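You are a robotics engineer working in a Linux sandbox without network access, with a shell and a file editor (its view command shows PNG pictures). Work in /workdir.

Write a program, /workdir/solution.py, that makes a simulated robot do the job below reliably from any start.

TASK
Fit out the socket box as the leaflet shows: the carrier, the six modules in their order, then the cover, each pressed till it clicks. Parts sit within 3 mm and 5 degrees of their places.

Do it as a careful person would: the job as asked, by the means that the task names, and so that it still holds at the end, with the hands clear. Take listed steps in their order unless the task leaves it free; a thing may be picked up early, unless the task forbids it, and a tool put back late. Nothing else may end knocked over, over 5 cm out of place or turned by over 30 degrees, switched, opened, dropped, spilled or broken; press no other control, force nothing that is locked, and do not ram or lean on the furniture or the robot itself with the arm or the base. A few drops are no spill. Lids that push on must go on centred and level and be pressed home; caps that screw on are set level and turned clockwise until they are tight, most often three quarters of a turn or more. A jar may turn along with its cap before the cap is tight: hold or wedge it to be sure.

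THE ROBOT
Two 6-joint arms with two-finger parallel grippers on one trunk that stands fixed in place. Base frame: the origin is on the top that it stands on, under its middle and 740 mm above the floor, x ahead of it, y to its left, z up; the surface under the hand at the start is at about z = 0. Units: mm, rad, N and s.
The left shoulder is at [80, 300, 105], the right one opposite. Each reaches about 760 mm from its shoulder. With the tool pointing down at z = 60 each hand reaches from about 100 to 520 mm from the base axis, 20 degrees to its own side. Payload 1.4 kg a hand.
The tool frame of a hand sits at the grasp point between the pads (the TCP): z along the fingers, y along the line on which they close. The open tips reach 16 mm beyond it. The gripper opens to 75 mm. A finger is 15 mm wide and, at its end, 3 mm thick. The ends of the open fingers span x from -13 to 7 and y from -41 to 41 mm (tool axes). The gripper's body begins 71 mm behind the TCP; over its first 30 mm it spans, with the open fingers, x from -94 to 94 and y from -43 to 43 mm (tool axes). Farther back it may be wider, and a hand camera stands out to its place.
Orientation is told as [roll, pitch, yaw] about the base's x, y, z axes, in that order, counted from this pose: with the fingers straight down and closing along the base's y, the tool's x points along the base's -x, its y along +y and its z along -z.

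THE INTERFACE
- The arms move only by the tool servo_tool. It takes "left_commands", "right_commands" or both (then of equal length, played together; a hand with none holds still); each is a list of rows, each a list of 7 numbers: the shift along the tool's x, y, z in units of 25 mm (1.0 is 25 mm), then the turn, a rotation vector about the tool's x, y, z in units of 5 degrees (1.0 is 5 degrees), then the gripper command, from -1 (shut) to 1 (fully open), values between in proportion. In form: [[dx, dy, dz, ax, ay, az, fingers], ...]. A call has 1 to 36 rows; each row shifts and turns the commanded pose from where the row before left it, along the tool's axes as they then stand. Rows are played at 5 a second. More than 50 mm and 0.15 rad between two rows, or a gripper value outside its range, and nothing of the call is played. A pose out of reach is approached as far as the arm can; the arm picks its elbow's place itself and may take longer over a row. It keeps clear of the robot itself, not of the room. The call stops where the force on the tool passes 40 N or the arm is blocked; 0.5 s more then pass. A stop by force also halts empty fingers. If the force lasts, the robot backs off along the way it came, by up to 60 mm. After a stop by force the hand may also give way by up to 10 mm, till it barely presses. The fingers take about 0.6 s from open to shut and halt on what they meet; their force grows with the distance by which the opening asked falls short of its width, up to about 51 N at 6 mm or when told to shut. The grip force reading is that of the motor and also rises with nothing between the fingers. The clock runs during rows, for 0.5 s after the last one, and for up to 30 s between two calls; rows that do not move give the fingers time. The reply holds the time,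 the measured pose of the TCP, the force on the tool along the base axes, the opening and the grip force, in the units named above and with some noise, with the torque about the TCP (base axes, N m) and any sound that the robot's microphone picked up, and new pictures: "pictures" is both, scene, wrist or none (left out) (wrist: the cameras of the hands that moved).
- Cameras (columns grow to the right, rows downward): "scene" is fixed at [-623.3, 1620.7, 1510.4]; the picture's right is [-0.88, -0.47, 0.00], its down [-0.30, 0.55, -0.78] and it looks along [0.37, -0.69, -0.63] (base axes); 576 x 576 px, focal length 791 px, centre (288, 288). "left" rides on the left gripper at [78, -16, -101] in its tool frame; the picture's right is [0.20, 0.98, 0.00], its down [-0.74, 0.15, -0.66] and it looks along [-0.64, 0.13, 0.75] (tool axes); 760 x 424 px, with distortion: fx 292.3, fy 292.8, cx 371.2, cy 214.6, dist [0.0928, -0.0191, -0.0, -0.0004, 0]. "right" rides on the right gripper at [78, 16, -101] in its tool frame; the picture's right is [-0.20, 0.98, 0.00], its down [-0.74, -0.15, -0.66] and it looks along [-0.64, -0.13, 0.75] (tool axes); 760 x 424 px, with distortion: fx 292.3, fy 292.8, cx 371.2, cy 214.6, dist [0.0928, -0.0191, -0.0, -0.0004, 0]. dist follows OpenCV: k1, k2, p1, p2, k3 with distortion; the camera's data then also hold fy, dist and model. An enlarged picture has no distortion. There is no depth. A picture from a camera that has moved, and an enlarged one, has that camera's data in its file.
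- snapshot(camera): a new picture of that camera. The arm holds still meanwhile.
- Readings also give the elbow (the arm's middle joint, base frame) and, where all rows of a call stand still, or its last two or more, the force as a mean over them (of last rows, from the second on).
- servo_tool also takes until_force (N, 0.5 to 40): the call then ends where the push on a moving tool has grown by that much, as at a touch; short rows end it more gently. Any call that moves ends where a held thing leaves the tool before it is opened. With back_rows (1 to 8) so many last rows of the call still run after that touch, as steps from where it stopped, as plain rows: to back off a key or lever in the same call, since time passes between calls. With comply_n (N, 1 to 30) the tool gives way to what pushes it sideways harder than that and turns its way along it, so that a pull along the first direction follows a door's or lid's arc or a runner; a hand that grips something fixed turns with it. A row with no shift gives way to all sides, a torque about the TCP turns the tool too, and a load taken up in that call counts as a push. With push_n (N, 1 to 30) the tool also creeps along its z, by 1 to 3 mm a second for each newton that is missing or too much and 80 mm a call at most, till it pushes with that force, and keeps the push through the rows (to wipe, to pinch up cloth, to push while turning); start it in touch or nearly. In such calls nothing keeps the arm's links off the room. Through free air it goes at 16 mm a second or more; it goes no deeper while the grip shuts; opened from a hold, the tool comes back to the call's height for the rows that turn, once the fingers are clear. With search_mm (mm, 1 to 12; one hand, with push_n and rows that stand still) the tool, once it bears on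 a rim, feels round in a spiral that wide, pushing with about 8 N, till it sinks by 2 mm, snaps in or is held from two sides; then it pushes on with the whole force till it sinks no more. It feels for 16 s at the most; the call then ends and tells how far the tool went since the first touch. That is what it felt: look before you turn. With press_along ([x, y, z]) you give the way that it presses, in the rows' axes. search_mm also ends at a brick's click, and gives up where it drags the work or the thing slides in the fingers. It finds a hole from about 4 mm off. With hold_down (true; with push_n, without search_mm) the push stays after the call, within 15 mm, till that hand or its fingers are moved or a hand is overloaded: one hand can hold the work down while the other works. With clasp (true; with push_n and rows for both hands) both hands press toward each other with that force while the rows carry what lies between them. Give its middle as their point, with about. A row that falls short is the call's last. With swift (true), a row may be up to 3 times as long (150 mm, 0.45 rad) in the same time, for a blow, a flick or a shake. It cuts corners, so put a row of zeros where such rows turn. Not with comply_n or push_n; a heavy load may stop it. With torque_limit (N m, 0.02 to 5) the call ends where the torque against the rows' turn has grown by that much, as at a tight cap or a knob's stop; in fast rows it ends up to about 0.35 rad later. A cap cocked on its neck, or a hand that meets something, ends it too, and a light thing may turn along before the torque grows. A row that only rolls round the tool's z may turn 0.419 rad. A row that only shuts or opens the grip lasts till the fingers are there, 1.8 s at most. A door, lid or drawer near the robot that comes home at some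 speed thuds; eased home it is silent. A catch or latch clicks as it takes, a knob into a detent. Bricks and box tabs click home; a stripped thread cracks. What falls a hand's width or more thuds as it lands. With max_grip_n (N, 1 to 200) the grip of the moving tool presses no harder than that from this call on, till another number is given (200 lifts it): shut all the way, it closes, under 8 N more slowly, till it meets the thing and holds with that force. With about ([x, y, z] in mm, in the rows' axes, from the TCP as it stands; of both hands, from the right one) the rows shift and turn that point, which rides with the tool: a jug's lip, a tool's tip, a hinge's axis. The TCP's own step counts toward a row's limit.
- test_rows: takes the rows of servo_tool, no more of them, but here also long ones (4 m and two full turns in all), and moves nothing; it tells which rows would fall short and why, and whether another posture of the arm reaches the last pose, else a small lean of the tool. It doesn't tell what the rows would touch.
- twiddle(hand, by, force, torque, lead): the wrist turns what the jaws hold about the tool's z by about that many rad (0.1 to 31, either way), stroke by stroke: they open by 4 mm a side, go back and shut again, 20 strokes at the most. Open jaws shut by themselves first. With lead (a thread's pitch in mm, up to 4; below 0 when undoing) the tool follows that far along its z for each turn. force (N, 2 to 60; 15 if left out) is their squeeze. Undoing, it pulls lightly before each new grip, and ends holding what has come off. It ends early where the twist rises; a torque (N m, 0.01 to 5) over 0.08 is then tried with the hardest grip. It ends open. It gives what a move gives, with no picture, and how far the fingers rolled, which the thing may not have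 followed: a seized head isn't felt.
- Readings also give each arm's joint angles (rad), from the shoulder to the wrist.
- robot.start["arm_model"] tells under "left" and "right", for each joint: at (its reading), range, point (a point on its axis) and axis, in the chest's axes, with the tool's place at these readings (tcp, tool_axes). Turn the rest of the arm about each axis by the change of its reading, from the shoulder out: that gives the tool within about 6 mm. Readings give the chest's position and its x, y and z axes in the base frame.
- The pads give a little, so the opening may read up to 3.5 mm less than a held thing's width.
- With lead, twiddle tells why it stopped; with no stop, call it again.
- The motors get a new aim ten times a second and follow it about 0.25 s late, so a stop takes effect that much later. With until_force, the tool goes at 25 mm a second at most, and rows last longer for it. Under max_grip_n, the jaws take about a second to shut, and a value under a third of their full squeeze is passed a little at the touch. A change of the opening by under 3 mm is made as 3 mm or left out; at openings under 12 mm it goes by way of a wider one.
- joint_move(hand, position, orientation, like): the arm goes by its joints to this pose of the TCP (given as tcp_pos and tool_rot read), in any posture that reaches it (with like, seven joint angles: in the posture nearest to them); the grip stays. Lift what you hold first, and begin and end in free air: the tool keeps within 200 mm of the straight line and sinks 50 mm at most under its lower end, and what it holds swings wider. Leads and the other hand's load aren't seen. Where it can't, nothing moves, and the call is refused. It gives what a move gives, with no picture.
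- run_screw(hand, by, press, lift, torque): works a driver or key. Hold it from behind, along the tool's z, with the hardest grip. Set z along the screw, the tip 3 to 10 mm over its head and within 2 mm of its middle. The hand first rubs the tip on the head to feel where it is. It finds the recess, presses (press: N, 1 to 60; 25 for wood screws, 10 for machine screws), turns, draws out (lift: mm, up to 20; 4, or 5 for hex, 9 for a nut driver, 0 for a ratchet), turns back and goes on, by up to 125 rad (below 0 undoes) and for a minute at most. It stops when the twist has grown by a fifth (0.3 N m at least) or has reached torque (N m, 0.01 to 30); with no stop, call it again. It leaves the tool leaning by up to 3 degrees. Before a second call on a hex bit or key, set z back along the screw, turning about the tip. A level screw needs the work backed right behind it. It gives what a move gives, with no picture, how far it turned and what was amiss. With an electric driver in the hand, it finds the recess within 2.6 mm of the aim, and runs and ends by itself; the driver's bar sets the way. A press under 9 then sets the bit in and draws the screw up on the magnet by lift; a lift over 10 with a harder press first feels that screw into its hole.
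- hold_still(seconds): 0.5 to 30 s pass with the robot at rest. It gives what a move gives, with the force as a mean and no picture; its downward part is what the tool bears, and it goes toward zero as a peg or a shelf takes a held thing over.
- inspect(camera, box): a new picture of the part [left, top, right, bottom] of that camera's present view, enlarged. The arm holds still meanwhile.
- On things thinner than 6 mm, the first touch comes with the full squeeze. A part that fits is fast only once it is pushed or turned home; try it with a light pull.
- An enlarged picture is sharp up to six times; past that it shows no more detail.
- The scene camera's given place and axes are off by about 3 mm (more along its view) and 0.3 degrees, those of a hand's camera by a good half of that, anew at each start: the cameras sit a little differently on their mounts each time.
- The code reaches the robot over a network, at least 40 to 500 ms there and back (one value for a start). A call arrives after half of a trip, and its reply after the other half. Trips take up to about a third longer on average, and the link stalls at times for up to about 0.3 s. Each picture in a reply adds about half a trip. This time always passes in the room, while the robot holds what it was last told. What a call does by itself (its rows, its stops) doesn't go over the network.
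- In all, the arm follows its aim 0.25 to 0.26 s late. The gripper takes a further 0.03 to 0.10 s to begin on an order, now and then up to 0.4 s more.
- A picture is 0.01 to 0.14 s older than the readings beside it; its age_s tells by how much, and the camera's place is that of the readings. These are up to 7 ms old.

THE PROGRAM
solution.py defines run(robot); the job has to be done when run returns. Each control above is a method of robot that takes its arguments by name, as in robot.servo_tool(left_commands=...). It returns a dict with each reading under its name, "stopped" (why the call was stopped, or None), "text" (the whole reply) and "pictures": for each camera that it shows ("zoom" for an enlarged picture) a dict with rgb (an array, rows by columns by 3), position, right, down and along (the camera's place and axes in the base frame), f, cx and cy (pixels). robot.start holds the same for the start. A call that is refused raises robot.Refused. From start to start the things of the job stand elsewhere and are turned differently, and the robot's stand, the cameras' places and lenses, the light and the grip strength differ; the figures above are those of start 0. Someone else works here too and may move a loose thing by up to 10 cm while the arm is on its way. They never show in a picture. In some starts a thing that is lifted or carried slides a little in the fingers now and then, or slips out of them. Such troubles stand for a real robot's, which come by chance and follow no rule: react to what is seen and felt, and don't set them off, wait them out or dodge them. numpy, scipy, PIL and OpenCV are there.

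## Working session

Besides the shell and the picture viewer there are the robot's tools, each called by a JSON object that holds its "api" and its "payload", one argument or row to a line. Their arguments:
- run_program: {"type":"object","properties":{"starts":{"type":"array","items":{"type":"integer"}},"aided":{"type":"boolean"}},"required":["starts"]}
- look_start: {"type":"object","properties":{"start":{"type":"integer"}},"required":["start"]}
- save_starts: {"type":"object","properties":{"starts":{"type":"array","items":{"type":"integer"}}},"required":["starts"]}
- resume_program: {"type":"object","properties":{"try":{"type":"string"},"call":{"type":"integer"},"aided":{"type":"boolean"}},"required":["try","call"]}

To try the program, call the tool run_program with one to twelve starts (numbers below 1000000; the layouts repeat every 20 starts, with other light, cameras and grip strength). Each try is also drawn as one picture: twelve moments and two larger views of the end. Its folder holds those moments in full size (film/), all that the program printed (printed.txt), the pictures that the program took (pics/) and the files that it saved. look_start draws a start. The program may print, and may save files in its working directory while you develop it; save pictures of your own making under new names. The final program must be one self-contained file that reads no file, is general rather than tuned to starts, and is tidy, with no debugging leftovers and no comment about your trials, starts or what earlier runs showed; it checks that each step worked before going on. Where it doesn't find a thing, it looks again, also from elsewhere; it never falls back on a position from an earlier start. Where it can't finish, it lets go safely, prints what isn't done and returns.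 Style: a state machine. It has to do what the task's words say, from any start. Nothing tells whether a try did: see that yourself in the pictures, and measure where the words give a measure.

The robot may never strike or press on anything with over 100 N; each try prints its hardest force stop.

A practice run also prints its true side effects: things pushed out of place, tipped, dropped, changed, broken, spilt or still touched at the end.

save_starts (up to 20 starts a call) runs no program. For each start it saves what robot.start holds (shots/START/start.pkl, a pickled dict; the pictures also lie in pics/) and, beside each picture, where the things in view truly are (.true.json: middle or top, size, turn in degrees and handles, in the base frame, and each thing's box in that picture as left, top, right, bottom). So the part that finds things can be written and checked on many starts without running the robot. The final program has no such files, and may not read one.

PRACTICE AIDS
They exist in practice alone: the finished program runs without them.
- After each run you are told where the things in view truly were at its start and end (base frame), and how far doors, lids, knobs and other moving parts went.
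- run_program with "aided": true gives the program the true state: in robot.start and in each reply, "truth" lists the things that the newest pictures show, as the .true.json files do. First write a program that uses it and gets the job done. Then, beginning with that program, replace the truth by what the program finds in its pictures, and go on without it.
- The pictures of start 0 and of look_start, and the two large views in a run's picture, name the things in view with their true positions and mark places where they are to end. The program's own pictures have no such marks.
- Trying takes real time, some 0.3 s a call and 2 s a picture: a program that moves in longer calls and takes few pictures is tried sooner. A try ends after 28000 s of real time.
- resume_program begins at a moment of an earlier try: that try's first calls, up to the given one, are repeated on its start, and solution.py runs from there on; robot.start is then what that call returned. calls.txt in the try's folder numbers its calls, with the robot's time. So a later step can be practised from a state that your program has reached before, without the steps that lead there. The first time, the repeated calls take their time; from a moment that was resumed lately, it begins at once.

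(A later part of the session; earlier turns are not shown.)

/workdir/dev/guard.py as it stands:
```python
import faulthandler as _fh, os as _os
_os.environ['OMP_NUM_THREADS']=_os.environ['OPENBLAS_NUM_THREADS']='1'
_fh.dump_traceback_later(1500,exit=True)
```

```bash
cd /workdir; ls; wc -l src/*.py dev/*.py; cat build.sh; cat src/p0_geom.py src/p1_shapes.py
```

```text
__pycache__
build.sh
dev
mont.py
pics
runs
shots
solution.py
src
start0
tools_view.py
   94 src/p0_geom.py
  198 src/p1_shapes.py
  234 src/p2_vision.py
  188 src/p3_kin.py
  206 src/p4_find.py
  136 src/p5_arm.py
  100 src/p6_room.py
  130 src/p8_job.py
  116 dev/bund.py
    8 dev/dump.py
   33 dev/e1.py
   16 dev/e2.py
   25 dev/e3.py
   37 dev/e4.py
   10 dev/e5.py
    3 dev/guard.py
   17 dev/hooks.py
   42 dev/kin.py
   70 dev/lib.py
   98 dev/vis0.py
   41 dev/x1.py
   79 dev/xm.py
 1881 total
#!/bin/bash
cd /workdir; (cat dev/guard.py src/p*.py; for f in "$@"; do cat dev/$f; done) > solution.py; python3 -m py_compile solution.py
"""Fits out the socket box: the carrier, the six modules in the leaflet's order, the cover.

Things are found by fitting edge models to the pictures. The box serves as the target on
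which both arms are calibrated. A planner picks grasps, and where needed stands a part up
or passes it to the other arm by way of the table. Each part is steered over its place by
the hand camera and pressed till it clicks. Units are mm and rad; poses are 4 x 4 matrices.
"""
from itertools import product

import cv2
import numpy as np
from scipy.spatial.transform import Rotation

# ---------------------------------------------------------------- geometry

EX, EY, EZ = np.eye(3)
DEG = np.pi / 180
DOWN = np.diag([-1.0, 1.0, -1.0])
CORNERS = np.array(list(product((-1.0, 1.0), repeat=3)))


def turn(vector):
    return cv2.Rodrigues(np.asarray(vector, float))[0]


def turn_of(matrix):
    return Rotation.from_matrix(matrix[..., :3, :3]).as_rotvec()


def turns(axis, angles):
    """A stack of rotation matrices about the axis with that index."""
    i, j = (axis + 1) % 3, (axis + 2) % 3
    out = np.zeros(np.shape(angles) + (3, 3))
    out[..., axis, axis] = 1
    out[..., i, i] = out[..., j, j] = np.cos(angles)
    out[..., j, i] = np.sin(angles)
    out[..., i, j] = -out[..., j, i]
    return out


def pose(rotation=np.eye(3), position=(0, 0, 0)):
    lead = np.broadcast_shapes(np.shape(rotation)[:-2], np.shape(position)[:-1])
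    out = np.zeros(lead + (4, 4))
    out[..., :3, :3], out[..., :3, 3], out[..., 3, 3] = rotation, position, 1
    return out


def shift(x=0.0, y=0.0, z=0.0):
    return pose(position=(x, y, z))


def flat_pose(x, y, z, yaw):
    return pose(turns(2, yaw), (x, y, z))


def inverse(T):
    back = np.swapaxes(T[..., :3, :3], -1, -2)
    return pose(back, -(back @ T[..., :3, 3:])[..., 0])


def carry(T, points):
    """The points moved by a pose, or by each of a stack of poses."""
    offset = T[..., :3, 3] if np.ndim(points) == 1 else T[..., None, :3, 3]
    return points @ np.swapaxes(T[..., :3, :3], -1, -2) + offset


def nudged(T, step, centre=np.zeros(3)):
    """T shifted and turned by a step in its own axes, about a point of its own."""
    rotation = turn(step[3:])
    return T @ pose(rotation, step[:3] + centre - rotation @ centre)


def step_between(A, B, centre=np.zeros(3)):
    """The step that nudges A to B."""
    D = inverse(A) @ B
    return np.concatenate([carry(D, centre) - centre, turn_of(D)], -1)


def length(vectors):
    return np.linalg.norm(vectors, axis=-1)


def unit(vectors):
    return vectors / np.maximum(length(vectors), 1e-9)[..., None]


def yaw_of(T):
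    return np.arctan2(T[1, 0], T[0, 0])


def tilt_of(T):
    return np.arccos(np.clip(T[2, 2], -1, 1))


# ---------------------------------------------------------------- shapes of the things

class Shape:
    """Edges to fit, blocks that hide them or can be hit, and spots of a known paint."""

    def __init__(self):
        self.lines, self.blocks, self.spots = [], [], []

    def line(self, a, b):
        self.lines.append((np.array(a, float), np.array(b, float)))

    def loop(self, points):
        for a, b in zip(points, np.roll(points, 1, axis=0)):
            self.line(a, b)

    def rect(self, a, b, z, x=0.0, y=0.0):
        self.loop([(x + i * a, y + j * b, z) for i, j in ((1, 1), (-1, 1), (-1, -1), (1, -1))])

    def circle(self, radius, z, x=0.0, y=0.0, sides=24):
        angles = np.arange(sides) * 2 * np.pi / sides
        radius /= np.cos(np.pi / sides)
        self.loop([(x + radius * np.cos(t), y + radius * np.sin(t), z) for t in angles])

    def posts(self, a, b, low, high, inset=0.0):
        for i, j in product((1, -1), repeat=2):
            self.line((i * (a - inset), j * (b - inset), low), (i * a, j * b, high))

    def block(self, a, b, low, high, x=0.0, y=0.0):
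        self.blocks.append((x, y, (low + high) / 2, a, b, (high - low) / 2))

    def ring(self, a, b, inner_a, inner_b, low, high):
        for side in (1, -1):
            self.block(a, (b - inner_b) / 2, low, high, y=side * (b + inner_b) / 2)
            self.block((a - inner_a) / 2, b, low, high, x=side * (a + inner_a) / 2)

    def paint(self, colour, xs, ys, zs):
        self.spots += [(colour, point) for point in product(xs, ys, zs)]

    def add(self, other, offset):
        self.lines += [(a + offset, b + offset) for a, b in other.lines]
        self.blocks += [(*(block[:3] + offset), *block[3:]) for block in other.solid]

    def finish(self, spacing):
        counts = [max(1, int(length(b - a) / spacing)) for a, b in self.lines]
        self.points = np.array([a + (b - a) * (k + 0.5) / n
                                for (a, b), n in zip(self.lines, counts) for k in range(n)])
        self.tangents = np.repeat([unit(b - a) for a, b in self.lines], counts, axis=0)
        self.solid = np.array(self.blocks)
        low = (self.solid[:, :3] - self.solid[:, 3:]).min(0)
        high = (self.solid[:, :3] + self.solid[:, 3:]).max(0)
        self.centre, self.half = (low + high) / 2, (high - low) / 2
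        self.radius = length(self.half)
        self.corners = self.centre + CORNERS * self.half
        self.spot_paints = np.array([PAINTS.index(c) for c, _ in self.spots], int)
        self.spot_points = np.array([p for _, p in self.spots], float).reshape(-1, 3)
        return self

    def hulls(self, placed):
        return [carry(placed, block[:3] + CORNERS * block[3:]) for block in self.solid]

    def hides(self, points, eye):
        """Which of the points lie behind a block, seen from the eye."""
        rays = unit(eye - points)
        rays = np.where(np.abs(rays) < 1e-9, 1e-9, rays)[:, None]
        middle = (self.solid[:, :3] - points[:, None]) / rays
        reach = (self.solid[:, 3:] - 0.02) / np.abs(rays)
        enter, leave = (middle - reach).max(2), (middle + reach).min(2)
        return (leave > np.maximum(enter, 0) + 0.25).any(1)


PAINTS = ['dark', 'white', 'red', 'yellow', 'green', 'blue', 'orange']
RIM, CARRIER_TOP, COVER_TOP, BOARD_TOP = 58.0, 14.0, 19.0, 9.0
CAP_FOOT, CAP_TOP, CAP_HALF = 26.0, 38.0, 22.5
SHEET = pose(turns(0, 60 * DEG), (0, -96, 2))


def box_shape(zb=16.5, a=105, b=30, ai=95.3, bi=24.7, y1=2.1, y2=5, zr=40.6, la=34, lb=8.4, ly=-45.5):
    s = Shape()
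    s.block(140, 60, 0, zb)
    s.rect(140, 60, zb)
    s.posts(140, 60, 0, zb)
    s.ring(a, b, ai, bi, zb, RIM)
    s.rect(a, b, RIM)
    s.rect(ai, bi, RIM)
    s.rect(a, b, zb)
    s.posts(a, b, zb, RIM)
    for y in (y1, y2, -y1, -y2):
        s.line((-ai, y, zr), (ai, y, zr))
    s.rect(la, lb, zb, y=ly)
    s.paint('orange', (-110, -116, -122), (-3, 3), (42,))
    return s.finish(4)


def carrier_shape(a=98.5, b=26, ai=92, bi=21.5, sa=94, sb=23, zf=6, rib=1.2, zt=CARRIER_TOP):
    s = Shape()
    s.ring(a, b, ai, bi, zf, CARRIER_TOP)
    s.ring(sa, sb, ai, bi, 0, zf)
    for rect in ((a, b, CARRIER_TOP), (a, b, zf), (ai, bi, CARRIER_TOP), (ai, bi, 0), (sa, sb, 0)):
        s.rect(*rect)
    s.posts(a, b, zf, CARRIER_TOP)
    for x in np.arange(-2, 3) * 23.5:
        s.block(rib, bi, zf, zt, x=x)
        for side, z in product((rib, -rib), (zf, zt)):
            s.line((x + side, -bi, z), (x + side, bi, z))
        s.paint('dark', (x,), (-12, 0, 12), (zt,))
    s.paint('dark', np.linspace(-90, 90, 10), (-23.7, 23.7), (CARRIER_TOP,))
    s.paint('dark', (-95, 95), (-12, 0, 12), (CARRIER_TOP,))
    return s.finish(3)


def cover_shape(a=105, b=30, ai=93.5, bi=23.3, sa=100, sb=27, zf=11):
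    s = Shape()
    s.ring(a, b, ai, bi, zf, COVER_TOP)
    s.ring(a, b, sa, sb, 0, zf)
    for rect in ((a, b, COVER_TOP), (a, b, 0), (ai, bi, COVER_TOP), (ai, bi, zf), (sa, sb, 0)):
        s.rect(*rect)
    s.posts(a, b, 0, COVER_TOP)
    s.paint('white', np.linspace(-95, 95, 10), (-26.5, 26.5), (COVER_TOP,))
    s.paint('white', (-99, 99), (-14, 0, 14), (COVER_TOP,))
    return s.finish(3)


def module_shape(colour, half, cx=0.25, cy=0.25, cz=0.25, bx=1.75, by=1.8, zh=3, inset=2, zc=CAP_FOOT, bowl=19, top=CAP_TOP):
    s = Shape()
    a, b, body_a, body_b = half - cx, CAP_HALF - cy, half - bx, CAP_HALF - by
    s.block(a, b, zc, CAP_TOP - cz)
    s.rect(a, b, zc)
    s.rect(a, b, CAP_TOP - cz)
    s.posts(a, b, zc, CAP_TOP - cz)
    s.block(body_a, body_b, zh, zc)
    s.rect(body_a, body_b, zh)
    s.posts(body_a, body_b, zh, zc)
    s.block(body_a - inset, body_b - inset, 0, zh)
    s.rect(body_a - inset, body_b - inset, 0)
    s.posts(body_a, body_b, 0, zh, inset)
    if half == CAP_HALF:
        s.circle(bowl, top)
    across, along = np.array([-0.5, 0.5]) * a, (-14, 0, 14)
    s.paint(colour, (-a, a), along, (30, 34))
    s.paint(colour, across, (-b, b), (32,))
    s.paint(colour, (-0.8 * a, 0.8 * a), (-18, 18), (CAP_TOP,))
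    s.paint('dark', (-body_a, body_a), along, (7, 15))
    s.paint('dark', across, (-body_b, body_b), (11,))
    s.paint('dark', across, (-10, 10), (0,))
    return s.finish(2.5)


def board_shape(a, b):
    s = Shape()
    s.block(a, b, 0, BOARD_TOP)
    s.rect(a, b, BOARD_TOP)
    return s.finish(6)


def leaflet_shape():
    """The sheet's outline, its panels and the drawing from above, on the leaning stand."""
    s = Shape()
    s.block(210, 96, -2, -1)
    sheet = Shape()
    sheet.rect(210, 152.5, 0, y=152.5)
    sheet.rect(45.5, 19.7, 0, 151.5, 63)
    for u in (-100.3, 0, 100.3):
        sheet.line((u, 7, 0), (u, 272, 0))
    for t in (140, 272):
        sheet.line((-200, t, 0), (200, t, 0))
    s.lines = [(carry(SHEET, a), carry(SHEET, b)) for a, b in sheet.lines]
    return s.finish(6)


class Part:
    """A part to fit: its shape, its seat in the box, and where it was last seen."""

    def __init__(self, name, shape, paint, seat_x, seat_z):
        self.name, self.shape, self.paint, self.seat = name, shape, paint, shift(seat_x, 0, seat_z)
        self.frame = shape.half[0] > 50
        self.socket = not self.frame and shape.half[0] > 20
        self.pose = None
        self.fitted = False

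    def rests(self):
        """The ways it can lie on a flat top, each with the turn after which it looks the same."""
        if self.frame:
            return [(np.eye(3), np.pi)]
        span = np.pi / 2 if self.socket else np.pi
        sides = [(turns(1, 85 * DEG), 2 * np.pi)] + ([] if self.socket else [(turns(0, 85 * DEG), 2 * np.pi)])
        return [(np.eye(3), span), *sides, (turns(0, np.pi), span)]


def parts_in_order():
    """The parts as the leaflet orders them; the box's x runs from the gland to the far end."""
    modules = [('white socket', 'white', -70), ('black rocker', 'dark', -35.25), ('yellow charger', 'yellow', -11.75),
               ('green pilot light', 'green', 11.75), ('blue dimmer', 'blue', 35.25), ('red socket', 'red', 70)]
    return [Part('carrier', carrier_shape(), 'dark', 0, 52),
            *(Part(name, module_shape(paint, 22.5 if 'socket' in name else 11.25), paint, x, 40)
              for name, paint, x in modules),
            Part('cover', cover_shape(), 'white', 0, RIM)]
```

```bash
cd /workdir; cat src/p2_vision.py src/p3_kin.py
```

```text
# ---------------------------------------------------------------- pictures and edge fitting

def sample(image, pixels, border=cv2.BORDER_REPLICATE):
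    """The image read between its pixels, at an array of (column, row) pairs."""
    grid = np.asarray(pixels, np.float32)
    values = cv2.remap(image, grid.reshape(len(grid), -1, 2), None, cv2.INTER_LINEAR, borderMode=border)
    return values.reshape(grid.shape[:-1] + image.shape[2:])


def edge_field(image, blocked):
    """Edge strength (0 to 1) times the cosine and sine of twice the edge's angle."""
    log = np.log(image + 20)
    gx, gy = cv2.Sobel(log, -1, 1, 0) / 8, cv2.Sobel(log, -1, 0, 1) / 8
    xx, yy, xy = (gx * gx).sum(2), (gy * gy).sum(2), (gx * gy).sum(2)
    field = np.dstack([yy - xx, -2 * xy]) / (xx + yy + 0.05 ** 2)[..., None]
    field[cv2.dilate(blocked, np.ones((3, 3), np.uint8)) > 0] = 0
    return field


def doubled(tangents):
    angle = 2 * np.arctan2(tangents[:, 1], tangents[:, 0])
    return np.c_[np.cos(angle), np.sin(angle)].astype(np.float32)


class View:
    """A picture, its lens, the camera's pose, and the pixels that something nearer blocks."""

    def __init__(self, rgb, focal, centre, radial, camera):
        self.image = cv2.GaussianBlur(rgb.astype(np.float32), (0, 0), 0.7)
        self.focal, self.centre, self.radial = np.array(focal), np.array(centre), radial
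        self.camera = camera
        self.size = np.array(rgb.shape[1::-1])
        self.blocked = np.zeros(rgb.shape[:2], np.uint8)
        self.wood = np.median(self.image[::8, ::8].reshape(-1, 3), axis=0)
        self.arm = self.joints = None

    @classmethod
    def of(cls, picture):
        u, _, vt = np.linalg.svd(np.c_[picture['right'], picture['down'], picture['along']])
        return cls(picture['rgb'], (picture['f'], picture.get('fy', picture['f'])),
                   (picture['cx'] - 0.5, picture['cy'] - 0.5), picture.get('dist', (0, 0))[:2],
                   pose(u @ vt, picture['position']))

    def project(self, points):
        """Pixels of points given in the camera's axes."""
        flat = points[..., :2] / np.maximum(points[..., 2:], 1)
        r2 = np.minimum((flat * flat).sum(-1, keepdims=True), 3)
        return self.centre + self.focal * flat * (1 + self.radial[0] * r2 + self.radial[1] * r2 * r2)

    def pixels(self, points):
        return self.project(carry(inverse(self.camera), points))

    def rays(self, pixels):
        flat = bent = (pixels - self.centre) / self.focal
        for _ in range(6 if self.radial[0] else 0):
            r2 = (flat * flat).sum(-1, keepdims=True)
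            flat = bent / (1 + self.radial[0] * r2 + self.radial[1] * r2 * r2)
        return np.concatenate([flat, np.ones_like(flat[..., :1])], -1)

    def shows(self, pixels):
        inside = ((pixels > 3) & (pixels < self.size - 4)).all(-1)
        column, row = pixels[inside].round().astype(int).T
        inside[inside] = self.blocked[row, column] == 0
        return inside

    def grain(self, point):
        """About how many mm a pixel covers at that point."""
        return max(carry(inverse(self.camera), point)[2], 30) / self.focal[0]

    def block(self, hulls, margin):
        """Blocks what lies behind convex things, each given by its corners."""
        for corners in hulls:
            local = carry(inverse(self.camera), corners)
            spread = np.linspace(local[:, None], local, 5).reshape(-1, 3)
            grown = (spread[:, None] + CORNERS * margin).reshape(-1, 3)
            grown = grown[grown[:, 2] > 0.5 * length(grown[:, :2])]
            if len(grown):
                cv2.fillConvexPoly(self.blocked, cv2.convexHull(self.project(grown).astype(np.int32)), 1)

    def balance(self, tint):
        """Takes the wood to be of this tint, and as light as most of the picture."""
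        free = self.image[::6, ::6][self.blocked[::6, ::6] == 0]
        if len(free):
            self.wood = tint / tint.mean() * np.percentile(free.mean(1), 60)

    def share_shown(self, shape, placed):
        points = carry(inverse(self.camera) @ placed, shape.points[::3])
        return (self.shows(self.project(points)) & (points[:, 2] > 20)).mean()

    def patch(self, point, radius, grain):
        """The surroundings of a point, as a camera aimed at it would see them."""
        offset = carry(inverse(self.camera), point)
        aim = turn(unit(np.cross(EZ, offset)) * np.arccos(unit(offset)[2]))
        half, focal = int(radius / grain), length(offset) / grain
        steps = np.arange(-half, half + 1) / focal
        rays = np.dstack([*np.meshgrid(steps, steps), np.ones((2 * half + 1,) * 2)]) @ aim.T
        source = self.project(rays * 1000)
        shrink = grain / self.grain(point)
        image = cv2.GaussianBlur(self.image, (0, 0), 0.4 * shrink) if shrink > 1.5 else self.image
        out = View(sample(image, source), (focal, focal), (half, half), (0, 0), self.camera @ pose(aim))
        out.blocked, out.wood = (~self.shows(source)).astype(np.uint8), self.wood
        return out


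class Fit:
    """A shape's pose as seen in a view, with how well and how much of it was seen."""

    def __init__(self, view, shape, placed, prior, reaches, spots=True):
        self.view, self.shape = view, shape
        weight = np.diag(np.asarray(prior, float) ** -2) if np.ndim(prior) == 1 else prior
        grain = view.grain(carry(placed, shape.centre))
        self.pose = placed
        for reach in reaches:
            reach = max(reach / grain, 0.9)
            self.match(reach)
            for _ in range(3):
                misses, jacobian = self.misses()
                trust = 0.3 * self.strength / (misses ** 2 + (0.5 * reach) ** 2)
                self.information = jacobian.T @ (jacobian * trust[:, None])
                pull = jacobian.T @ (trust * misses) + weight @ step_between(placed, self.pose, shape.centre)
                self.pose = nudged(self.pose, -np.linalg.solve(self.information + weight, pull), shape.centre)
        support = self.strength * np.exp(-0.5 * (self.misses()[0] / reach) ** 2)
        self.edges = float(support.sum() / (len(support) + 3))
        self.paint = self.paint_match() if spots and shape.spots else 1.0
        self.score = self.edges * (0.3 + 0.7 * self.paint) * ramp(self.seen, -0.1, 0.6)

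    def match(self, reach):
        """Finds the picture's edge next to each visible point of the shape's edges."""
        view, shape = self.view, self.shape
        local = inverse(view.camera) @ self.pose
        open_to_eye = ~shape.hides(shape.points, inverse(local)[:3, 3])
        points = carry(local, shape.points)
        seen = open_to_eye & (points[:, 2] > 20) & view.shows(view.project(points))
        self.seen = seen.sum() / max(open_to_eye.sum(), 1)
        self.points, self.index, points = shape.points[seen], np.nonzero(seen)[0], points[seen]
        self.strength, self.planes = np.zeros(0), np.zeros((0, 3))
        if not seen.any():
            return
        pixels = view.project(points)
        tangents = view.project(points + shape.tangents[seen] @ local[:3, :3].T) - pixels
        normals = unit(tangents) @ [[0, 1], [-1, 0]]
        offsets = np.arange(-int(2.5 * reach + 2), int(2.5 * reach + 2) + 1)
        grid = (pixels[:, None, None] + offsets[:, None, None] * normals[:, None, None]
                + np.linspace(-1, 1, 5)[:, None] * tangents[:, None, None])
        profile = sample(view.image, grid).mean(2)
        slope, offsets = length(profile[:, 2:] - profile[:, :-2]) / 2, offsets[1:-1]
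        contrast = slope / (profile[:, 1:-1].mean(2) + 20)
        strength = contrast / (contrast + 0.04) * (contrast > 0.008)
        peak = np.pad((slope[:, 1:-1] >= slope[:, 2:]) & (slope[:, 1:-1] > slope[:, :-2]), ((0, 0), (1, 1)))
        merit = peak * strength * np.exp(-0.5 * (offsets / reach) ** 2)
        rows, best = np.arange(len(pixels)), np.clip(merit.argmax(1), 1, len(offsets) - 2)
        before, at, after = (slope[rows, best + k] for k in (-1, 0, 1))
        fine = np.clip(0.5 * (before - after) / np.minimum(before - 2 * at + after, -1e-6), -0.5, 0.5)
        found = pixels + (offsets[best] + fine)[:, None] * normals
        planes = unit(np.cross(view.rays(found), view.rays(found + unit(tangents))))
        per_pixel = np.abs((planes * (view.rays(found + normals) - view.rays(found))).sum(1)) * points[:, 2]
        self.planes = planes / np.maximum(per_pixel, 1e-3)[:, None]
        self.strength = np.where(merit[rows, best] > 0, strength[rows, best], 0)

    def misses(self):
        """Distances in pixels from the matched edges, and how a nudge changes them."""
        local = inverse(self.view.camera) @ self.pose
        normals = self.planes @ local[:3, :3]
        return ((carry(local, self.points) * self.planes).sum(1),
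                np.c_[normals, np.cross(self.points - self.shape.centre, normals)])

    def paint_match(self):
        """How well the visible spots show their paints; the worst paint counts the most."""
        shape = self.shape
        pixels = self.view.pixels(carry(self.pose, shape.spot_points))
        eye = carry(inverse(self.pose), self.view.camera[:3, 3])
        seen = self.view.shows(pixels) & ~shape.hides(shape.spot_points, eye)
        if not seen.any():
            return 0.7
        paints = shape.spot_paints[seen]
        shown = paint_shares(sample(self.view.image, pixels[seen]), self.view.wood)[np.arange(len(paints)), paints]
        return float(0.5 * shown.mean() + 0.5 * min(shown[paints == p].mean() for p in set(paints)))


def ramp(value, low, high):
    return np.clip((value - low) / (high - low), 0, 1)


def paint_shares(rgb, wood):
    """How much each colour looks like each of the paints, judged against the table's wood."""
    log = np.log((rgb + 8) / (wood + 8)).astype(np.float32)
    a, b, light = log[..., 0] - log[..., 1], log[..., 1] - log[..., 2], log.mean(-1)
    red = ramp(a - np.maximum(b, 0), 0.15, 0.3) * ramp(b, 0.18, 0.08)
    yellow = ramp(b - 0.8 * a, 0.11, 0.2) * ramp(a + 0.1 * light, -0.2, -0.1)
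    green = ramp(a + 0.1 * light, -0.12, -0.22) * ramp(b - 0.5 * a, 0.02, 0.11)
    blue = ramp(b, -0.2, -0.27) * ramp(a, 0.1, 0)
    orange = ramp(a - 0.3 * b, 0.12, 0.25) * ramp(b, -0.07, 0.02)
    plain, grey = 1 - np.maximum.reduce([red, yellow, green, blue]), ramp(b, -0.06, -0.11)
    dark = plain * np.maximum(ramp(light, -0.5, -0.9), grey * ramp(light, 0.25, 0))
    white = plain * ramp(light, -0.8, -0.3) * (0.4 + 0.6 * grey * ramp(light, -0.3, 0.15))
    return np.stack([dark, white, red, yellow, green, blue, orange], -1)


def slide(view, shape, guesses, radius, grain, keep):
    """Slides each guess over the picture; gives the best few, each where it fits best."""
    middle = carry(guesses[0], shape.centre)
    depth = length(middle - view.camera[:3, 3])
    extent = shape.radius * min(1.8, depth / max(depth - 0.7 * shape.radius, 1))
    patch = view.patch(middle, extent + radius, grain)
    maps = np.dstack([edge_field(patch.image, patch.blocked),
                      paint_shares(patch.image, patch.wood) * (patch.blocked == 0)[..., None]])
    span = int(radius / grain)
    maps = np.pad(cv2.GaussianBlur(maps, (0, 0), 1.3).transpose(2, 0, 1), ((0, 0), (span, span), (span, span)))
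    windows = np.lib.stride_tricks.sliding_window_view(maps, (2 * span + 1,) * 2, (1, 2))[..., ::2, ::2]
    thin = slice(None, None, max(1, len(shape.points) // 160))
    points, tangents = shape.points[thin], shape.tangents[thin]

    def shown(model_points, local):
        pixels = patch.project(carry(local, model_points))
        open_to_eye = ~shape.hides(model_points, inverse(local)[:3, 3])
        seen = open_to_eye & ((pixels > 0) & (pixels < patch.size - 1)).all(1)
        return seen, pixels[seen], max(open_to_eye.sum(), 1)

    found = []
    for guess in guesses:
        local = inverse(patch.camera) @ guess
        seen, pixels, count = shown(points, local)
        angles = doubled(patch.project(carry(local, points[seen] + tangents[seen])) - pixels)
        column, row = pixels.round().astype(int).T
        score = np.einsum('nc,cnij->ij', angles, windows[:2, row, column]) / count
        seen, pixels, count = shown(shape.spot_points, local)
        column, row = pixels.round().astype(int).T
        score += 0.4 * windows[2 + shape.spot_paints[seen], row, column].sum(0) / max(count, 20)
        down, right = (np.array(np.unravel_index(score.argmax(), score.shape)) * 2 - span) / patch.focal
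        found.append((score.max(), patch.camera @ pose(turn((-down, right, 0))) @ local))
    found.sort(key=lambda entry: -entry[0])
    return [placed for _, placed in found[:keep]]


# ---------------------------------------------------------------- the arms' geometry

# Joint angles here count from the pose with the upper arm upright and the rest pointing
# ahead, about z, y, y, y, z and x, and are alike for both arms.
SHOULDER, UPPER_ARM = np.array([20.0, 0, 105]), np.array([0, 0, 264.0])
FOREARM, WRIST = np.array([245.0, 0, 60]), np.array([74.0, 0, 0])
FLANGE = pose([[0, 0, 1], [0, 1, 0], [-1, 0, 0]], (166.3, 0, -44))
JOINT_LOW = np.array([-2.58, -1.536, -1.536, -1.536, -1.536, -2.059])
JOINT_HIGH = np.array([2.58, 2.059, 1.484, 1.536, 1.536, 2.059])
FULL_OPEN, TIP = 75.0, 16.0

# Balls (x, z, radius) that fill a finger, and balls (x, y, z, radius) round the rest of the hand.
FINGER_BALLS = np.array([(5.5, 14.5, 1.5), (-3.5, 14.5, 1.5), (4, 4, 3), (-6, 4, 3), (-14, 4, 3),
                         (3, -8, 5), (-12, -8, 5), (-25, -8, 5), (0, -24, 10), (-18, -24, 10),
                         (-35, -24, 10), (-2, -45, 14), (-28, -45, 14), (-54, -45, 14), (-84, -60, 13)])
HAND_BALLS = np.array([(-82, 30, -74, 17), (-82, -30, -74, 17), (0, 30, -72, 17), (0, -30, -72, 17),
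                       (-80, 0, -92, 21), (-44, 0, -95, 36), (-44, 0, -130, 36), (-44, 0, -166, 48),
                       (20, 10, -115, 14), (50, 13, -115, 14), (84, 17, -108, 21)], float)


def finger_hulls(width):
    """The corners of the two fingers, in tool axes."""
    outline = [(7, 16, 3), (-5, 16, 3), (8, -12, 8), (-34, -12, 8), (9, -45, 21), (9, -76, 21), (-94, -58, 21)]
    return [np.array([(x, side * (width / 2 + depth), z) for x, z, thick in outline for depth in (0, thick)])
            for side in (1, -1)]


def body_hull():
    return (-42, 0, -86) + CORNERS * (52, 44, 15)


def to_segment(points, a, b):
    """Distances of points (n, k, 3) from the segments a to b (n, 3)."""
    way, offsets = (b - a)[:, None], points - a[:, None]
    share = np.clip((offsets * way).sum(-1) / (way * way).sum(-1), 0, 1)
    return length(offsets - share[..., None] * way)


class Obstacles:
    """Blocks on the table, each a pose and its half sizes."""

    def __init__(self, blocks):
        self.blocks = blocks

    def distance(self, points, radii):
        """The least gap between the balls and the blocks or the table, for each set of balls."""
        gap = (points[..., 2] - radii).min(-1)
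        low, high = points.min((0, 1)) - 100, points.max((0, 1)) + 100
        points = points.astype(np.float32)
        for placed, half in self.blocks:
            reach = np.abs(placed[:3, :3]) @ half
            if (placed[:3, 3] + reach > low).all() and (placed[:3, 3] - reach < high).all():
                out = np.abs(carry(inverse(placed).astype(np.float32), points)) - np.float32(half)
                x, y, z = out[..., 0], out[..., 1], out[..., 2]
                outside = np.sqrt(np.maximum(x, 0) ** 2 + np.maximum(y, 0) ** 2 + np.maximum(z, 0) ** 2)
                inside = np.minimum(np.maximum(np.maximum(x, y), z), 0)
                gap = np.minimum(gap, (outside + inside - radii).min(-1))
        return gap


class Chain:
    """One arm's kinematics. The joints as read differ from the true ones by the calibration."""

    def __init__(self, side):
        self.side = side
        self.sign = 1 if side == 'left' else -1
        self.base = np.array([60.0, 300.0 * self.sign, 0.0])
        self.calibration = np.zeros(15)

    def frames(self, q):
        """The shoulder, elbow, wrist pitch and wrist points, the last link's axes and the tool."""
        heading = turns(2, q[..., 0])
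        upper, fore, last = (heading @ turns(1, q[..., 1:k].sum(-1)) for k in (2, 3, 4))
        shoulder = self.base + heading @ SHOULDER
        elbow = shoulder + upper @ UPPER_ARM
        pitch = elbow + fore @ FOREARM
        wrist = pitch + last @ WRIST
        tool = pose(last @ turns(2, q[..., 4]) @ turns(0, q[..., 5]), wrist) @ FLANGE
        return shoulder, elbow, pitch, wrist, last, tool

    def forward(self, q):
        return self.frames(q)[-1]

    def backward(self, tool):
        """The joints for a tool pose; not a number where it is out of reach."""
        flange = tool @ inverse(FLANGE)
        wrist = flange[..., :3, 3] - self.base
        heading = np.arctan2(wrist[..., 1], wrist[..., 0])
        M = turns(2, -heading) @ flange[..., :3, :3]
        pitch = np.arctan2(-M[..., 2, 0], M[..., 0, 0])
        pitch = np.where(pitch < -np.pi / 2, pitch + 2 * np.pi, pitch)
        out = length(wrist[..., :2]) - SHOULDER[0] - WRIST[0] * np.cos(pitch)
        up = wrist[..., 2] - SHOULDER[2] + WRIST[0] * np.sin(pitch)
        a, b, c = UPPER_ARM[2], length(FOREARM), np.hypot(out, up)
        cosine = (a * a + c * c - b * b) / (2 * a * c)
        upper = np.arctan2(out, up) - np.arccos(np.where(np.abs(cosine) < 1, cosine, np.nan))
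        fore = np.arctan2(out - a * np.sin(upper), up - a * np.cos(upper)) - np.arctan2(FOREARM[0], FOREARM[2])
        fore = np.where(fore < -np.pi, fore + 2 * np.pi, fore)
        return np.stack([heading, upper, fore - upper, pitch - fore, np.arcsin(np.clip(M[..., 1, 0], -1, 1)),
                         np.arctan2(-M[..., 1, 2], M[..., 1, 1])], -1)

    def offsets(self, q, calibration):
        """True less read joint angles: a fixed part, and a sag that grows with the overhang."""
        shoulder, elbow, pitch, _, _, tool = self.frames(q)
        ahead = turns(2, q[..., 0])[..., 0]
        hand = carry(tool, np.array([-40.0, 0, -110]))
        levers = [((mass - joint) * ahead).sum(-1) / 250
                  for mass, joint in (((hand + pitch + elbow) / 3, shoulder), ((hand + pitch) / 2, elbow), (hand, pitch))]
        zero = np.zeros(q.shape[:-1])
        return calibration[:6] + np.stack([zero, *(c * v for c, v in zip(calibration[6:9], levers)), zero, zero], -1)

    def tool_at(self, q, calibration=None):
        """Where the tool truly is when the joints read q."""
        calibration = self.calibration if calibration is None else calibration
        return nudged(self.forward(q + self.offsets(q, calibration)), calibration[9:])

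    def joints_for(self, tool):
        """What the joints read when the tool truly is at that pose."""
        q = self.backward(tool @ inverse(nudged(np.eye(4), self.calibration[9:])))
        return q - self.offsets(q - self.offsets(q, self.calibration), self.calibration)

    @staticmethod
    def slack(q):
        """The least angle left to a joint's limit."""
        return np.nan_to_num(np.minimum(q - JOINT_LOW, JOINT_HIGH - q).min(-1), nan=-1)

    def hand_balls(self, width, load=None):
        x, z, radius = FINGER_BALLS.T
        balls = [np.c_[x, side * (width / 2 + np.minimum(radius, 12)), z, radius] for side in (1, -1)]
        balls.append(HAND_BALLS * (1, -self.sign, 1, 1))
        return np.vstack(balls if load is None else balls + [load])

    def clearance(self, q, obstacles, width, load=None):
        """The least gap of the arm, the hand and its load to the room and the arm itself."""
        shoulder, elbow, pitch, wrist, last, _ = self.frames(q + self.offsets(q, self.calibration))
        hand = self.hand_balls(width, load)
        points = carry(self.tool_at(q), hand[:, :3])
        links = np.stack([wrist + 40 * last[..., 2], pitch, 0.67 * pitch + 0.33 * elbow,
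                          0.33 * pitch + 0.67 * elbow, elbow, (elbow + shoulder) / 2], 1)
        gap = obstacles.distance(np.concatenate([points, links], 1), np.r_[hand[:, 3], 48, 48, 40, 40, 55, 50])
        bulky = (hand[:, 3] > 12) | (np.arange(len(hand)) >= 2 * len(FINGER_BALLS))
        for a, b, radius in ((shoulder, elbow, 36), (self.base + 0 * shoulder, shoulder, 50)):
            gap = np.minimum(gap, (to_segment(points[:, bulky], a, b) - hand[bulky, 3] - radius).min(1))
        camera = points[:, None, 2 * len(FINGER_BALLS) + len(HAND_BALLS) - 1]
        return np.minimum(gap, to_segment(camera, elbow, pitch)[:, 0] - 45)

    def between(self, a, b, stride):
        """Joint angles from a to b, so spaced that no part of the hand moves farther than the stride."""
        sweep = carry(self.forward(np.linspace(a, b, 5)), np.array([(0, 0, 30), (100, 0, -100), (-100, 0, -70)]))
        steps = length(np.diff(sweep, axis=0)).max() * 4 / stride
        return np.linspace(a, b, int(steps) + 2)

    def route(self, start, goal, obstacles, width, load, rng):
        """Joint angles to pass on a clear way from start to goal, or None."""
        ends = self.clearance(np.array([start, goal]), obstacles, width, load)
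        tips = self.forward(np.array([start, goal]))[:, :3, 3]

        def shortfall(a, b, wanted):
            path = self.between(a, b, 14)
            away = length(self.forward(path)[:, None, :3, 3] - tips)
            needed = np.minimum(wanted, (ends - 2 + 0.12 * away).min(1))
            return (needed - self.clearance(path, obstacles, width, load)).max()

        def raised(q, amount):
            lift = rng.uniform(0, 1, 3) * amount
            via = q + (0, -lift[0], lift[0] * rng.uniform(-0.5, 1.2) - 0.6 * lift[1], 0.6 * lift[1], 0, 0)
            return np.clip(via + rng.normal(size=6) * 0.25 * lift[2], JOINT_LOW + 0.08, JOINT_HIGH - 0.08)

        for wanted, tries in ((25, 40), (15, 60), (7, 150)):
            if shortfall(start, goal, wanted) <= 0:
                return [goal]
            heads, tails = [start], [goal]
            for k in range(tries):
                amount, share = 0.25 + 1.0 * k / tries, rng.uniform(0, 0.6)
                head, tail = raised(start + share * (goal - start), amount), raised(goal + share * (start - goal), amount)
                if shortfall(start, head, wanted) <= 0:
                    heads.append(head)
                    for via in tails[:1] + tails[:0:-1][:4]:
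                        if shortfall(head, via, wanted) <= 0:
                            return [head, via, goal]
                if shortfall(tail, goal, wanted) <= 0:
                    tails.append(tail)
                    for via in heads[:1] + heads[:0:-1][:4]:
                        if shortfall(via, tail, wanted) <= 0:
                            return [via, tail, goal]
        return None
```

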